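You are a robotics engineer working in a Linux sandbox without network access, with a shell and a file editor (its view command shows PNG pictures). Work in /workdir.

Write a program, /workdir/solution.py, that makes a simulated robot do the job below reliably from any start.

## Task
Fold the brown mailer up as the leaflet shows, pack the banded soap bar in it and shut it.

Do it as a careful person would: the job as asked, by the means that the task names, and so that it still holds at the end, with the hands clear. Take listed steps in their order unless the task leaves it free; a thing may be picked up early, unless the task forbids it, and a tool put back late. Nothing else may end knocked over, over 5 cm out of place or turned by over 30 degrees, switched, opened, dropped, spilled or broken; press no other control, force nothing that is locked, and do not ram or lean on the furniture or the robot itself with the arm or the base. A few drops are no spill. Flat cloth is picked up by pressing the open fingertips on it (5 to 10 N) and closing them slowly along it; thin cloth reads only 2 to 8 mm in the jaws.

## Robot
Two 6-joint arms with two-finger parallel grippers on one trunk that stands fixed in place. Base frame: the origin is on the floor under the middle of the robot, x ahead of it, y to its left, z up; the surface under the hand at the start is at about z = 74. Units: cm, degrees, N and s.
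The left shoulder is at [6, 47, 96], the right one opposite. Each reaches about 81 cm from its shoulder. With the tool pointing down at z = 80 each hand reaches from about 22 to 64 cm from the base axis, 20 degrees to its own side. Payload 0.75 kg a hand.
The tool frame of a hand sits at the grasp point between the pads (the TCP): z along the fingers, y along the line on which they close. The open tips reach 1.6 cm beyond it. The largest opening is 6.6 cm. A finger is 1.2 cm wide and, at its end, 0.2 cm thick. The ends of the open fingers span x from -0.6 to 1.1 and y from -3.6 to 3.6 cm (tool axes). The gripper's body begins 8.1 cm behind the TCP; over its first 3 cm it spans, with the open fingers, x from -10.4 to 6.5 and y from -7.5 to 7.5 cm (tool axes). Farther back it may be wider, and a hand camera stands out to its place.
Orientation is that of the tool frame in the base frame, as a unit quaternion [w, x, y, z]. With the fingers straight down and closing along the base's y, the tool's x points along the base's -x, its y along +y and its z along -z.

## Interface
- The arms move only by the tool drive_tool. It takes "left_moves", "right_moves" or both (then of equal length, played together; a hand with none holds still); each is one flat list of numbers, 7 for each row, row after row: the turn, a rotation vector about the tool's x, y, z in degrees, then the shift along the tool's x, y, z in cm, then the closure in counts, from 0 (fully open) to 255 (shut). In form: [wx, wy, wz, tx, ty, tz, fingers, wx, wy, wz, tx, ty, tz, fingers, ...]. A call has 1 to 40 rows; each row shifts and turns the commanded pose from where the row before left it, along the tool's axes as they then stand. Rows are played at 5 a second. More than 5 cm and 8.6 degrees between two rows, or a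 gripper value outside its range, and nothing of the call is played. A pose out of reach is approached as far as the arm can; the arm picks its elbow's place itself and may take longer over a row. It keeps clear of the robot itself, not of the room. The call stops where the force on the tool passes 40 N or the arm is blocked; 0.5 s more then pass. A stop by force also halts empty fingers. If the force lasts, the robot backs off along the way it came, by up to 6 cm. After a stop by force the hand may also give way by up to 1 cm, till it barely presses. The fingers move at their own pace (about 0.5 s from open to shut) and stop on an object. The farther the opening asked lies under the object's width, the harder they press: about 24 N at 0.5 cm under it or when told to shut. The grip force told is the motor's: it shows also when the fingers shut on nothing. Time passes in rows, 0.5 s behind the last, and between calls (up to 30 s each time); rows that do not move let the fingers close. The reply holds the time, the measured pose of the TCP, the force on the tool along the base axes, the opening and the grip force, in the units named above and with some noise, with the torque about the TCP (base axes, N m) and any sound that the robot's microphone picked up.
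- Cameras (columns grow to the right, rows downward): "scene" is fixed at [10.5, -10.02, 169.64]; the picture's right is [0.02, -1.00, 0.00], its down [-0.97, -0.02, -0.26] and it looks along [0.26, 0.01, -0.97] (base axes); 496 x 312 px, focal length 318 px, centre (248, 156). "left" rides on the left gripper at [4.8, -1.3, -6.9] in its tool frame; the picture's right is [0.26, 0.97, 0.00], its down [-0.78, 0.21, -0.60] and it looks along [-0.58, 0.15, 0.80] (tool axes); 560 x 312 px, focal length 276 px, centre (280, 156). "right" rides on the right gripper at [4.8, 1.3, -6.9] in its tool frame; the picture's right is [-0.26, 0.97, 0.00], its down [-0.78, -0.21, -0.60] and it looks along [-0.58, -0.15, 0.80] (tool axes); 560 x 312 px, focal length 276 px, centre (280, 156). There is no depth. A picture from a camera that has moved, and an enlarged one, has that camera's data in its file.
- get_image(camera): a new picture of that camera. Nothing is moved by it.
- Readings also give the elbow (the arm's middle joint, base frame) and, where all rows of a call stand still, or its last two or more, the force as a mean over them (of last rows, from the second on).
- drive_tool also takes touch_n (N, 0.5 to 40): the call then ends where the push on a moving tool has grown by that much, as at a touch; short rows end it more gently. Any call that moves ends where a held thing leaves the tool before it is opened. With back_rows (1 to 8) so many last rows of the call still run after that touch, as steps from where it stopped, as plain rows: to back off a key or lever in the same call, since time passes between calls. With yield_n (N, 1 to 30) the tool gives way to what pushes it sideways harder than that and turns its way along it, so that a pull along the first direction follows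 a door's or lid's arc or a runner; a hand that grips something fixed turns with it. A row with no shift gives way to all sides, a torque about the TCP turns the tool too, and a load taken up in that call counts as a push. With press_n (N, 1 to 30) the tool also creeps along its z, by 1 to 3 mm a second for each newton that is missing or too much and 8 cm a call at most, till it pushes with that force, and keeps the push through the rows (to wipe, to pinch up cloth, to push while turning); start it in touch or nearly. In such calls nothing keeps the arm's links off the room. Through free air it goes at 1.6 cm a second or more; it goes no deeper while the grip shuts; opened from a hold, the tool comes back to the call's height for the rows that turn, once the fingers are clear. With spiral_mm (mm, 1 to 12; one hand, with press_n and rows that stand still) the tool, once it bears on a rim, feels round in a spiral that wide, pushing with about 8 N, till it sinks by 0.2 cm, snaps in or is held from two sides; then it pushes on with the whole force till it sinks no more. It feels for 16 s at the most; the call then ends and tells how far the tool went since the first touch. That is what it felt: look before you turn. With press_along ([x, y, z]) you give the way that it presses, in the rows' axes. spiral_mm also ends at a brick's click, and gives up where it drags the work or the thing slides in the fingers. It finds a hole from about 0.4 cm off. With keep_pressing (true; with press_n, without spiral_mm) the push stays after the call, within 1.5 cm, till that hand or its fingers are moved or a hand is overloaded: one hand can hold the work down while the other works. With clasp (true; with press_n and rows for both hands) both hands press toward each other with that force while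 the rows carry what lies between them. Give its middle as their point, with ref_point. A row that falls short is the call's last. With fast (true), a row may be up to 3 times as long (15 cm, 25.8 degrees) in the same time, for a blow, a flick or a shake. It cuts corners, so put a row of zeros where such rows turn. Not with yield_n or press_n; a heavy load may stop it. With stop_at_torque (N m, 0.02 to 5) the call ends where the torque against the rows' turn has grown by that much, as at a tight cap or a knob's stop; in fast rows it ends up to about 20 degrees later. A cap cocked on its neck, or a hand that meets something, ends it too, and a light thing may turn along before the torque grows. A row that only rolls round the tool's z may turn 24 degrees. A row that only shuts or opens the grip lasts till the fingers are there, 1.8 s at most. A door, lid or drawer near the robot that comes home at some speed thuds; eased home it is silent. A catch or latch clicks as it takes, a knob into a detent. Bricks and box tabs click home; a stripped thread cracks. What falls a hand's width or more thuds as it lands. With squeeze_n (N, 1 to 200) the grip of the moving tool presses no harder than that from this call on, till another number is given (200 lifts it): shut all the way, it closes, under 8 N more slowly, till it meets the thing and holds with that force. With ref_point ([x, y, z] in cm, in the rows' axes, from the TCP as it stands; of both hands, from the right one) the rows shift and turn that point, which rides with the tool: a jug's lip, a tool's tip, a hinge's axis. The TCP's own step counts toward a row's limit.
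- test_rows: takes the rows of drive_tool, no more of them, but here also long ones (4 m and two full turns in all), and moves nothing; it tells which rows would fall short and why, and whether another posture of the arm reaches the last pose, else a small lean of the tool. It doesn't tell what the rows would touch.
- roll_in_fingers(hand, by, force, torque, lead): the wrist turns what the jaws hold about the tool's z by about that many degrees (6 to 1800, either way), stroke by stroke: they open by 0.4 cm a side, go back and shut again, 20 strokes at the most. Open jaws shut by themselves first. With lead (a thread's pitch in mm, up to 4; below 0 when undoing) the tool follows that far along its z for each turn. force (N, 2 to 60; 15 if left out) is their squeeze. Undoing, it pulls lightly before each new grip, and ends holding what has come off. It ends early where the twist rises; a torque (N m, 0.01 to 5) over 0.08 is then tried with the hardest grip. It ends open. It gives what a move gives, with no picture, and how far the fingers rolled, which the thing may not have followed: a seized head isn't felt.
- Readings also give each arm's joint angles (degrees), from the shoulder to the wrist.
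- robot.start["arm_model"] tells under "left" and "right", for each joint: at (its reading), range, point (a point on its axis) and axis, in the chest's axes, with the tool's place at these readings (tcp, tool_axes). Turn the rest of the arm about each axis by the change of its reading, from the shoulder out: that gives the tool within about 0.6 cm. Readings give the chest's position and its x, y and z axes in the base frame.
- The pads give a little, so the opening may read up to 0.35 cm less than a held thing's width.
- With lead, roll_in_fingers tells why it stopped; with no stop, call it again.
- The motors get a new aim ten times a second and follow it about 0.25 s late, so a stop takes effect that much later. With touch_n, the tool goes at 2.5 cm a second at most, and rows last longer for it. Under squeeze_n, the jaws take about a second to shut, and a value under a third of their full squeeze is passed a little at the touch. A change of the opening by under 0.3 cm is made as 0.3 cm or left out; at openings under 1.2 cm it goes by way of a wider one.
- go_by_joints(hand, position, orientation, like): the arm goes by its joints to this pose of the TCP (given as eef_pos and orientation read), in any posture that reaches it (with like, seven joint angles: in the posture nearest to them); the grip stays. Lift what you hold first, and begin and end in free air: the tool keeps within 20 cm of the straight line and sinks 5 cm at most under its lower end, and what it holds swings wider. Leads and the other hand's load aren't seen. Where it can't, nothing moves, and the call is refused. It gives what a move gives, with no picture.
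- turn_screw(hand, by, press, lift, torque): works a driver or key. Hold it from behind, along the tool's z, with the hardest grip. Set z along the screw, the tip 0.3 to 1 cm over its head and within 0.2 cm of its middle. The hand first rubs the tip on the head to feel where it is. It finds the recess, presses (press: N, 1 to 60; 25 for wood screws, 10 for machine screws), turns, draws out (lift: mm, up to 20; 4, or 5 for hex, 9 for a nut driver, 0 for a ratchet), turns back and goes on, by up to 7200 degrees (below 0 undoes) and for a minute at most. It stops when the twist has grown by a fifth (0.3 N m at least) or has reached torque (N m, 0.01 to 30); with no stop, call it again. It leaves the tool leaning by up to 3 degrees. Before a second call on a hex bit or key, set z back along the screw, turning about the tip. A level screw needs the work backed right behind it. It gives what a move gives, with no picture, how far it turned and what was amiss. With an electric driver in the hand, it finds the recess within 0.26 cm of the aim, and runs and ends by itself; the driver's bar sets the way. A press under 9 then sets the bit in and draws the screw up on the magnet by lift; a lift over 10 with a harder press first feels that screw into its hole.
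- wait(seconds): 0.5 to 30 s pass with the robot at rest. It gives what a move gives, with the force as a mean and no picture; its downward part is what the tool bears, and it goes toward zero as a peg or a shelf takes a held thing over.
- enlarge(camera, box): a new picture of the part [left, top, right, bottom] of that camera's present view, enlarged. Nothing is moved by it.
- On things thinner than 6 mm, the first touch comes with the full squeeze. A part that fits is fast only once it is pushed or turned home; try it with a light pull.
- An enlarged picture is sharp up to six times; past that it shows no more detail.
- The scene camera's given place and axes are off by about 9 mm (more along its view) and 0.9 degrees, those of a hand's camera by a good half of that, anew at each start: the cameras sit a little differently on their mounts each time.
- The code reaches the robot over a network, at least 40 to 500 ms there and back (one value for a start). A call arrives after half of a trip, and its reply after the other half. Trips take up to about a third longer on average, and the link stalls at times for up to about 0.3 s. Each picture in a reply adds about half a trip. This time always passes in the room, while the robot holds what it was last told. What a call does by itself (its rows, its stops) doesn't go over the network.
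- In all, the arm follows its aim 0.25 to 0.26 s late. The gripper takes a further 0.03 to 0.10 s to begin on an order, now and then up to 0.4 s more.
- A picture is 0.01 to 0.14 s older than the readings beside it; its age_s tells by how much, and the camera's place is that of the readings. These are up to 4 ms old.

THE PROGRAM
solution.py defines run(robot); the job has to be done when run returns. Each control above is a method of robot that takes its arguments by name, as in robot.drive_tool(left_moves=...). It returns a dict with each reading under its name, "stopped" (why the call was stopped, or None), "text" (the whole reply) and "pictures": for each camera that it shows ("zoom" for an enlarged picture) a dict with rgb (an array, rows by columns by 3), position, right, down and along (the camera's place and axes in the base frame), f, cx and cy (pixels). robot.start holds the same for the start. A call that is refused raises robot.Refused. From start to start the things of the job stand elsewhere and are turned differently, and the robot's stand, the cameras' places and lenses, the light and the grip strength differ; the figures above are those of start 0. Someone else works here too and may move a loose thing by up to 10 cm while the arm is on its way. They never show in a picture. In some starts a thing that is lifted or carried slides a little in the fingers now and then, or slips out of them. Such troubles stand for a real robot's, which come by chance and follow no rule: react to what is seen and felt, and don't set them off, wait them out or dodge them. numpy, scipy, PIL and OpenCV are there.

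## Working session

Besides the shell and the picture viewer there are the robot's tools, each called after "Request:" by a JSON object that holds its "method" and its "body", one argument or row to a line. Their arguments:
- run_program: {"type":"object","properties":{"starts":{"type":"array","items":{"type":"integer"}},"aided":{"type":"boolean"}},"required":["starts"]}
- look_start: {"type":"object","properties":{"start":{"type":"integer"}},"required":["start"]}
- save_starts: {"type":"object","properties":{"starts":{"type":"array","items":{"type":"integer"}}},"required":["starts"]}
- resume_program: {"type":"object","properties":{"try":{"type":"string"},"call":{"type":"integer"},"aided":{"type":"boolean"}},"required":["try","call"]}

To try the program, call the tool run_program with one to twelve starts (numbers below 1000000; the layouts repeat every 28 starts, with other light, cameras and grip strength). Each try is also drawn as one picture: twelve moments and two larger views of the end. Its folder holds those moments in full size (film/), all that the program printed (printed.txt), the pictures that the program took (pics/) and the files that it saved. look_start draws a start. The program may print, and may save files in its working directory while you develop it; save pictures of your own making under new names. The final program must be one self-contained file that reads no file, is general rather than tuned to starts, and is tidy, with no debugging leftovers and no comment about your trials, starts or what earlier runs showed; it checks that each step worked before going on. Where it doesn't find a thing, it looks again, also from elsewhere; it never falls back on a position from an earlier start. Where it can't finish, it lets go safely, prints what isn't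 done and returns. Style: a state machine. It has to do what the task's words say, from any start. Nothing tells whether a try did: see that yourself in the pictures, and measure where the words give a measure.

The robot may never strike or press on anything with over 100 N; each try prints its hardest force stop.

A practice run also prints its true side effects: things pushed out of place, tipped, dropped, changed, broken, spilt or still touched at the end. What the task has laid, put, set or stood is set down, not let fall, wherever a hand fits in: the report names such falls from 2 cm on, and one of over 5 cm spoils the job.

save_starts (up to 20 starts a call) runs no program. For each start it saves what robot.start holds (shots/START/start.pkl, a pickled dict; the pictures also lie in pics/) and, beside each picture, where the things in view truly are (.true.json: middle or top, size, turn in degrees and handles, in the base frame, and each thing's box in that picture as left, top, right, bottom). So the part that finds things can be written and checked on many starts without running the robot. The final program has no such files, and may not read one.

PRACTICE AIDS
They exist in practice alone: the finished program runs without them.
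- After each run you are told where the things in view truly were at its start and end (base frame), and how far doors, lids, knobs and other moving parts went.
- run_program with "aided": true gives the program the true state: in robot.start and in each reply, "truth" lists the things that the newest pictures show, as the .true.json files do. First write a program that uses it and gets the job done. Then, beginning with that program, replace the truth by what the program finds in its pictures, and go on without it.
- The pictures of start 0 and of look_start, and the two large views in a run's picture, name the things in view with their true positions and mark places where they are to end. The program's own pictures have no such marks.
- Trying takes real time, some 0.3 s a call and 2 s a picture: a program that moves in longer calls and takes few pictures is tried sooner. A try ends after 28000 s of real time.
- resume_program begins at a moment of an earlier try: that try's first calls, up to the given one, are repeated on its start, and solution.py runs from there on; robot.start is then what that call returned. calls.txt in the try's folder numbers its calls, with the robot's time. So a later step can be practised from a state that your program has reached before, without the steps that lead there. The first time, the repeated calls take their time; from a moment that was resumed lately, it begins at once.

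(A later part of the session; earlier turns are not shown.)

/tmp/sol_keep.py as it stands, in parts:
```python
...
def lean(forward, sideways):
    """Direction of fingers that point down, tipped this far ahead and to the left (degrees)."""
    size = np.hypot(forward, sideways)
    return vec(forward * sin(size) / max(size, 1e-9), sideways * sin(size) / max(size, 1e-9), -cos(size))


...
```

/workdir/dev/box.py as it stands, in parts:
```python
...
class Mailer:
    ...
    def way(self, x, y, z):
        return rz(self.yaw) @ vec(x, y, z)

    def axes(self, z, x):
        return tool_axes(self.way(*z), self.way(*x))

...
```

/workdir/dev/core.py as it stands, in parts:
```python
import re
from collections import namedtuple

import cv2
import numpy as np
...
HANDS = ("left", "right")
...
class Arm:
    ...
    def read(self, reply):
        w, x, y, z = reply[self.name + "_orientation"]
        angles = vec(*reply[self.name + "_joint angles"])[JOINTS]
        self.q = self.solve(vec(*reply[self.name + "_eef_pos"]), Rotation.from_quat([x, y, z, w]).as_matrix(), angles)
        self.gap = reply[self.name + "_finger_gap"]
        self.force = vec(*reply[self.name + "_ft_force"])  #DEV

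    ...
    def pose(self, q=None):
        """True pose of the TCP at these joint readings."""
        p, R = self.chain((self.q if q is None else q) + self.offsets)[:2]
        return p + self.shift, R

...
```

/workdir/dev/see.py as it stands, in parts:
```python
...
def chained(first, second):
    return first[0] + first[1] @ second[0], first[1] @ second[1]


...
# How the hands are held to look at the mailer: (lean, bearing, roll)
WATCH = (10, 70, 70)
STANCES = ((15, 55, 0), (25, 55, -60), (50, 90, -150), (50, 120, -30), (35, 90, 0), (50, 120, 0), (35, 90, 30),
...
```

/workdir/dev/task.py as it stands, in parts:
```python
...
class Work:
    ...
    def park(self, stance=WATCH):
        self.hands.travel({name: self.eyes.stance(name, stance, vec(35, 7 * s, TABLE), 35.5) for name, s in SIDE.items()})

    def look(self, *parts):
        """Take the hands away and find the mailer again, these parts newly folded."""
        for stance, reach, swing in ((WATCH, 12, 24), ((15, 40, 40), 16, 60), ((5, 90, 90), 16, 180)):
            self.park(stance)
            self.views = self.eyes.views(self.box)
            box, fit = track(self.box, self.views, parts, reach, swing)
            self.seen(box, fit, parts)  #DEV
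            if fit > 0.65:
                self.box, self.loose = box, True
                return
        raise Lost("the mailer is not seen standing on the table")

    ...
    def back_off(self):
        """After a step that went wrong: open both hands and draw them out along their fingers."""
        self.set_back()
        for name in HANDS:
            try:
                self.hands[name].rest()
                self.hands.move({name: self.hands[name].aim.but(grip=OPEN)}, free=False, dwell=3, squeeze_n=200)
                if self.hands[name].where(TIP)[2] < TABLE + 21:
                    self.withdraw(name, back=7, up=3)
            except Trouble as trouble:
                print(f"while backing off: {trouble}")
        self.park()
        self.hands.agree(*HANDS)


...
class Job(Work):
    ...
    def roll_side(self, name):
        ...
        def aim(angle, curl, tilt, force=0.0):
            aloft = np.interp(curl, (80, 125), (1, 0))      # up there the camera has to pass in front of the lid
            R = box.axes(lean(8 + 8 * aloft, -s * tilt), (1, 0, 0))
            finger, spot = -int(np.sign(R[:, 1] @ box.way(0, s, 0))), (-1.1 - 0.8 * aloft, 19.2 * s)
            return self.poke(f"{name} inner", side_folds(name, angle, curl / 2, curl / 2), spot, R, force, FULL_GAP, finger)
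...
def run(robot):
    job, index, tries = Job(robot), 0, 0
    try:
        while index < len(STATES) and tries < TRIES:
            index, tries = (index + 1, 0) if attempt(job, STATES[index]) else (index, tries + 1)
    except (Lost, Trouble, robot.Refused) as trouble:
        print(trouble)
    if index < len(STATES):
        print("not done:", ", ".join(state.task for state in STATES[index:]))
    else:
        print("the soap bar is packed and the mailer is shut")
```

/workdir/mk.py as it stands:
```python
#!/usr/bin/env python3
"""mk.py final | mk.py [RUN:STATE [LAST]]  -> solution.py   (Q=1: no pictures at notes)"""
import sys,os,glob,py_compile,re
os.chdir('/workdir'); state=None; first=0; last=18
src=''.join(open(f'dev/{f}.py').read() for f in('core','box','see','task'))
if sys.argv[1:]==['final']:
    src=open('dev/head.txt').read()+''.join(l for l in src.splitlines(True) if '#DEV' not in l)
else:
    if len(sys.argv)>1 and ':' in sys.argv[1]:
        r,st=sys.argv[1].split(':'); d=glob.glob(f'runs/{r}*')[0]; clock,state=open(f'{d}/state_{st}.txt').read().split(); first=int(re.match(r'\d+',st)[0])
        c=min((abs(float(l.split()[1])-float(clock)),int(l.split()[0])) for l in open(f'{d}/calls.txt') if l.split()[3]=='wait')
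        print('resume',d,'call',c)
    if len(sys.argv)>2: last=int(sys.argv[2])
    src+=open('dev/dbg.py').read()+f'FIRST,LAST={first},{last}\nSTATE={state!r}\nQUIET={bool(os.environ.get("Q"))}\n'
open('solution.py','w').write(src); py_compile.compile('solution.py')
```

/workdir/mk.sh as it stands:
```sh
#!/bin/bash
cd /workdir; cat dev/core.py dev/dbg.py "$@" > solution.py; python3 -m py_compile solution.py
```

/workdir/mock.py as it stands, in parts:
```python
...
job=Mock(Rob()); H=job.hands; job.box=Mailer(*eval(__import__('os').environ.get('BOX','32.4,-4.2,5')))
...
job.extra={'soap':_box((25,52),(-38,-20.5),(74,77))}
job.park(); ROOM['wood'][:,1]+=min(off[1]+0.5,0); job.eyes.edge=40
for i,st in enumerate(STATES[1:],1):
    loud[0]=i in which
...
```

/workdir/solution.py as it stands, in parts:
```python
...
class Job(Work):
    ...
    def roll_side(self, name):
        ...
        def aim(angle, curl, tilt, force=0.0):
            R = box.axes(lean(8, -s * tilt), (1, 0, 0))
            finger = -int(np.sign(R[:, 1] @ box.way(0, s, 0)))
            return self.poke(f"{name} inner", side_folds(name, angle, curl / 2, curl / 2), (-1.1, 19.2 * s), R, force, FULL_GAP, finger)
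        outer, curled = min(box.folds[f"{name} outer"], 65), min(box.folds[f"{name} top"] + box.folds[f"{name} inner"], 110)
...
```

View /tmp/s.png

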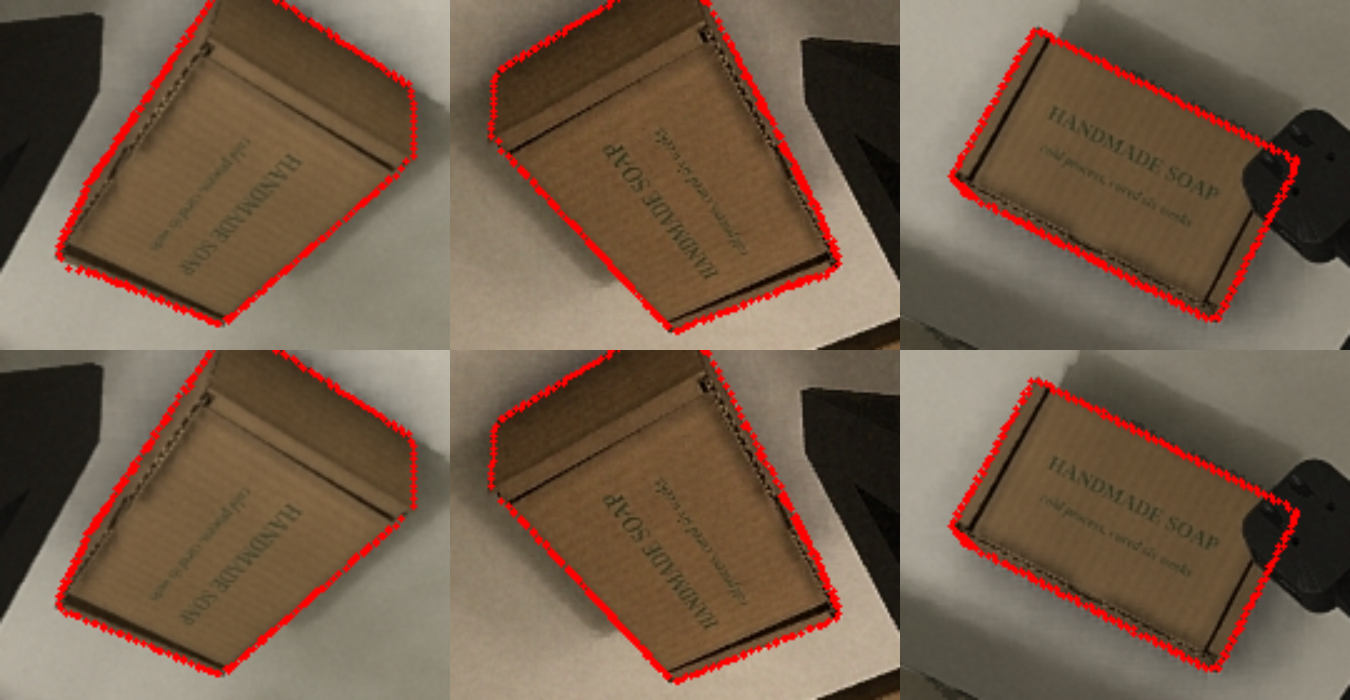

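```bash
cd /workdir; python3 - <<'E'
def sub(f,a,b):
    s=open(f).read(); assert a in s,(f,a); open(f,'w').write(s.replace(a,b,1))
T='dev/task.py'; S='dev/see.py'
sub(S,"WATCH = (10, 70, 70)","WATCH, LOW = (10, 70, 70), (36, 88, 88)")
sub(T,"for stance, reach, swing in ((WATCH, 12, 24),","for stance, reach, swing in ((LOW if self.box.folds[\"lid\"] > 80 else WATCH, 12, 24),")
sub(T,'''    except Trouble as trouble:
        print(f"{state.task}: {trouble}")''','''    except (Trouble, job.robot.Refused) as trouble:
        print(f"{state.task}: {trouble}")''')
sub(T,'''            except Trouble as trouble:
                print(f"while backing off: {trouble}")
        self.park()''','''            except Trouble as trouble:
                print(f"while backing off: {trouble}")
        self.park()''')
sub(T,'''        print(trouble)
    if index''','''        print(trouble)
        with suppress(Trouble, robot.Refused):
            job.back_off()
    if index''')
sub('dev/core.py',"from collections import namedtuple\n","from collections import namedtuple\nfrom contextlib import suppress\n")
s=open('mock.py').read()
s=s.replace("        job.park()\n    except","        job.park(LOW if i==18 else WATCH)\n        if i==18 and loud[0]: print([(H[h].q,H[h].pose()[0],chained(H[h].pose(),job.eyes.given[h])[0]) for h in HANDS])\n    except")
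open('mock.py','w').write(s)
E
for o in "0 0 0" "-1.3 1.6 4" ; do echo "--- $o"; SKIP=soap FOLDS='{7:dict(back=85,lid=8,front=74),8:dict(lid=5)}' ./mock.py "(8,10,18)" $o | cut -c1-250 ; done; nproc
```

```text
--- 0 0 0
8 roll the left wall in
  right_back_wall:420<fold_side:508 l  l.finger+1/left wing=0.2
  right_back_wall:423<fold_side:508 l  l.finger-1/tuck=0.1 l.finger-1/left wing=0.1
  roll_side:473<fold_side:509 l q5=6..15 
  together:86<roll_side:476 lr q5=7..50 
  latch_side:484<fold_side:510 l  l.finger-1/left front ear=0.2
  latch_side:485<fold_side:510 l  l.finger-1/left top=0.1 l.finger+1/left top=0.1
  latch_side:493<fold_side:510 l  l.finger+1/left outer=0.2 l.finger+1/left front ear=0.2
  latch_side:497<fold_side:510 l  l.finger+1/left outer=0.2 l.finger+1/left front ear=0.2
  slide:148<fold_side:513 l  l.cam/left wing=0.0 l.motor/left wing=0.0 l.finger-1/left back ear=0.1 l.finger-1/left wing=0.2 l.rail/left wing=0.4 l.cam/lid=0.5
  let_go:70<fold_side:514 l  l.finger+1/left outer=0.2
10 roll the right wall in
  roll_side:473<fold_side:509 r q5=11..18 
  together:86<roll_side:476 rl q5=12..55 r.cam/right wing=0.7 r.cam/lid=0.7 r.cam/tuck=1.0
  latch_side:484<fold_side:510 r  r.finger+1/right front ear=0.2 r.cam/right wing=0.8 r.cam/lid=1.0
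  latch_side:485<fold_side:510 r  r.finger+1/right top=0.1 r.finger-1/right top=0.1 r.cam/right wing=0.9 r.cam/lid=1.1
  latch_side:493<fold_side:510 r  r.finger-1/right outer=0.2 r.finger-1/right front ear=0.2 r.cam/right wing=0.9 r.cam/lid=1.1
  latch_side:497<fold_side:510 r  r.finger-1/right outer=0.2 r.finger-1/right front ear=0.2 r.cam/right wing=0.9 r.cam/lid=1.1
  withdraw:66<let_go:71 l  l.finger-1/left top=0.2 l.finger-1/left inner=0.2
  let_go:70<fold_side:514 r  r.finger-1/right outer=0.2 r.cam/right wing=0.9 r.cam/lid=1.1
  withdraw:66<let_go:71 r  r.cam/right wing=1.0 r.cam/lid=1.1
18 shut the lid
  hold:76<hold_left_wall:669 l  l.finger+1/left inner=0.1 l.finger-1/left top=0.2 l.finger+1/left outer=0.2
  shut_lid:711 r  r.cam/tuck=0.6
  shut_lid:714 r  r.rail/tuck=1.0
  shut_lid:715 r  r.rail/tuck=0.9 r.rail/lid=1.0
  leave_left_wall:673<shut_lid:716 l  l.finger+1/left inner=0.1 l.finger-1/left top=0.2 l.finger+1/left outer=0.2
  shut_lid:718 r  r.motor/tuck=0.0 r.rail/tuck=0.0 r.rail/lid=0.0 r.cam/tuck=0.9
[(array([  13.,   -2.,  138.,   51.,   47., -112.]), array([32., 30., 89.]), array([30., 38., 91.])), (array([  13.,   -2.,  138.,   51.,   47., -112.]), array([ 32., -30.,  89.]), array([ 30., -38.,  91.]))]
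rows 2507
--- -1.3 1.6 4
8 roll the left wall in
  right_back_wall:420<fold_side:508 l  l.finger+1/left wing=0.2
  right_back_wall:423<fold_side:508 l  l.finger-1/tuck=0.1 l.finger-1/left wing=0.1
  roll_side:473<fold_side:509 l q5=9..17 
  together:86<roll_side:476 lr q5=9..48 
  latch_side:484<fold_side:510 l  l.finger-1/left front ear=0.2
  latch_side:485<fold_side:510 l  l.finger-1/left top=0.1 l.finger+1/left top=0.1
  latch_side:493<fold_side:510 l  l.finger+1/left outer=0.2 l.finger+1/left front ear=0.2
  latch_side:497<fold_side:510 l  l.finger+1/left outer=0.2 l.finger+1/left front ear=0.2
  slide:148<fold_side:513 l  l.cam/left wing=0.0 l.rail/left wing=0.0 l.motor/left wing=0.0 l.cam/lid=0.0 l.rail/lid=0.0 l.motor/tuck=0.0 l.motor/lid=0.0
  let_go:70<fold_side:514 l  l.finger+1/left outer=0.2
10 roll the right wall in
  roll_side:473<fold_side:509 r q5=10..17 
  together:86<roll_side:476 rl q5=11..56 r.cam/right wing=0.7 r.cam/lid=0.7 r.cam/tuck=1.0
  latch_side:484<fold_side:510 r  r.finger+1/right front ear=0.2 r.cam/right wing=0.8 r.cam/lid=1.0
  latch_side:485<fold_side:510 r  r.finger+1/right top=0.1 r.finger-1/right top=0.1 r.cam/right wing=0.9 r.cam/lid=1.1
  latch_side:493<fold_side:510 r  r.finger-1/right outer=0.2 r.finger-1/right front ear=0.2 r.cam/right wing=0.9 r.cam/lid=1.1
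  latch_side:497<fold_side:510 r  r.finger-1/right outer=0.2 r.finger-1/right front ear=0.2 r.cam/right wing=0.9 r.cam/lid=1.1
  withdraw:66<let_go:71 l  l.finger-1/left top=0.2 l.finger-1/left inner=0.2
  let_go:70<fold_side:514 r  r.finger-1/right outer=0.2 r.cam/right wing=0.9 r.cam/lid=1.1
  withdraw:66<let_go:71 r  r.cam/right wing=1.0 r.cam/lid=1.1
18 shut the lid
  hold:76<hold_left_wall:669 l  l.finger+1/left inner=0.1 l.finger-1/left top=0.2 l.finger+1/left outer=0.2
  shut_lid:711 r  r.cam/tuck=0.6
  shut_lid:714 r  r.rail/tuck=1.0
  shut_lid:715 r  r.rail/tuck=0.9 r.rail/lid=1.0
  leave_left_wall:673<shut_lid:716 l  l.finger+1/left inner=0.1 l.finger-1/left top=0.2 l.finger+1/left outer=0.2
  shut_lid:718 r  r.rail/tuck=0.0 r.rail/lid=0.0 r.motor/tuck=0.0 r.cam/tuck=0.9
[(array([  13.,   -2.,  138.,   51.,   47., -112.]), array([32., 30., 89.]), array([30., 38., 91.])), (array([  13.,   -2.,  138.,   51.,   47., -112.]), array([ 32., -30.,  89.]), array([ 30., -38.,  91.]))]
rows 2513
2
```

```bash
cd /workdir; python3 - <<'E'
def sub(f,a,b):
    s=open(f).read(); assert a in s,(f,a); open(f,'w').write(s.replace(a,b,1))
T='dev/task.py'
sub(T,'''            aloft = np.interp(curl, (80, 125), (1, 0))      # up there the camera has to pass in front of the lid
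            R = box.axes(lean(8 + 8 * aloft, -s * tilt), (1, 0, 0))
            finger, spot = -int(np.sign(R[:, 1] @ box.way(0, s, 0))), (-1.1 - 0.8 * aloft, 19.2 * s)''','''            R = box.axes(lean(8, -s * tilt), (1, 0, 0))
            finger = -int(np.sign(R[:, 1] @ box.way(0, s, 0)))
            spot = (np.interp(curl, (80, 135), (-3.0, -1.1)), 19.2 * s)     # at first the camera has to pass in front of the lid''')
E
for o in "0 0 0" "-1.3 1.6 4" "1.3 -5.4 -4"; do echo "--- $o"; SKIP=soap FOLDS='{7:dict(back=85,lid=8,front=74),8:dict(lid=5)}' ./mock.py "(8,10)" $o | cut -c1-250 | grep roll_side; done; ./mk.py
```

```text
--- 0 0 0
  roll_side:473<fold_side:509 l q5=13..23 
  together:86<roll_side:476 lr q5=14..50 
  roll_side:473<fold_side:509 r q5=14..22 
  together:86<roll_side:476 rl  r.cam/right wing=0.7 r.cam/lid=0.9
--- -1.3 1.6 4
  roll_side:473<fold_side:509 l q5=10..21 
  together:86<roll_side:476 lr q5=11..49 
  together:86<roll_side:476 rl  r.cam/right wing=0.7 r.cam/lid=0.9
--- 1.3 -5.4 -4
  roll_side:473<fold_side:509 r q5=11..21 
  together:86<roll_side:476 rl q5=12..50 r.cam/right wing=0.7 r.cam/lid=0.9
```

```bash
cd /workdir; python3 - <<'E'
def sub(f,a,b):
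    s=open(f).read(); assert a in s,(f,a); open(f,'w').write(s.replace(a,b,1))
T='dev/task.py'
sub(T,'''R = box.axes(lean(8, -s * tilt), (1, 0, 0))
            finger = -int''','''R = box.axes(lean(np.interp(tilt, (12, 18), (8, 1)), -s * tilt), (1, 0, 0))
            finger = -int''')
E
for o in "0 0 0" "-1.3 1.6 4" "1.3 -5.4 -4" "-1.3 -1.6 -4"; do echo "--- $o"; SKIP=soap FOLDS='{7:dict(back=85,lid=8,front=74),8:dict(lid=5)}' ./mock.py "(8,10)" $o | cut -c1-250 | grep roll_side; done; ./mk.py
```

```text
--- 0 0 0
  together:86<roll_side:476 rl  r.cam/right wing=0.7 r.cam/lid=0.9
--- -1.3 1.6 4
  together:86<roll_side:476 rl  r.cam/right wing=0.7 r.cam/lid=0.9
--- 1.3 -5.4 -4
  together:86<roll_side:476 rl  r.cam/right wing=0.7 r.cam/lid=0.9
--- -1.3 -1.6 -4
  together:86<roll_side:476 rl  r.cam/right wing=0.7 r.cam/lid=0.9
```

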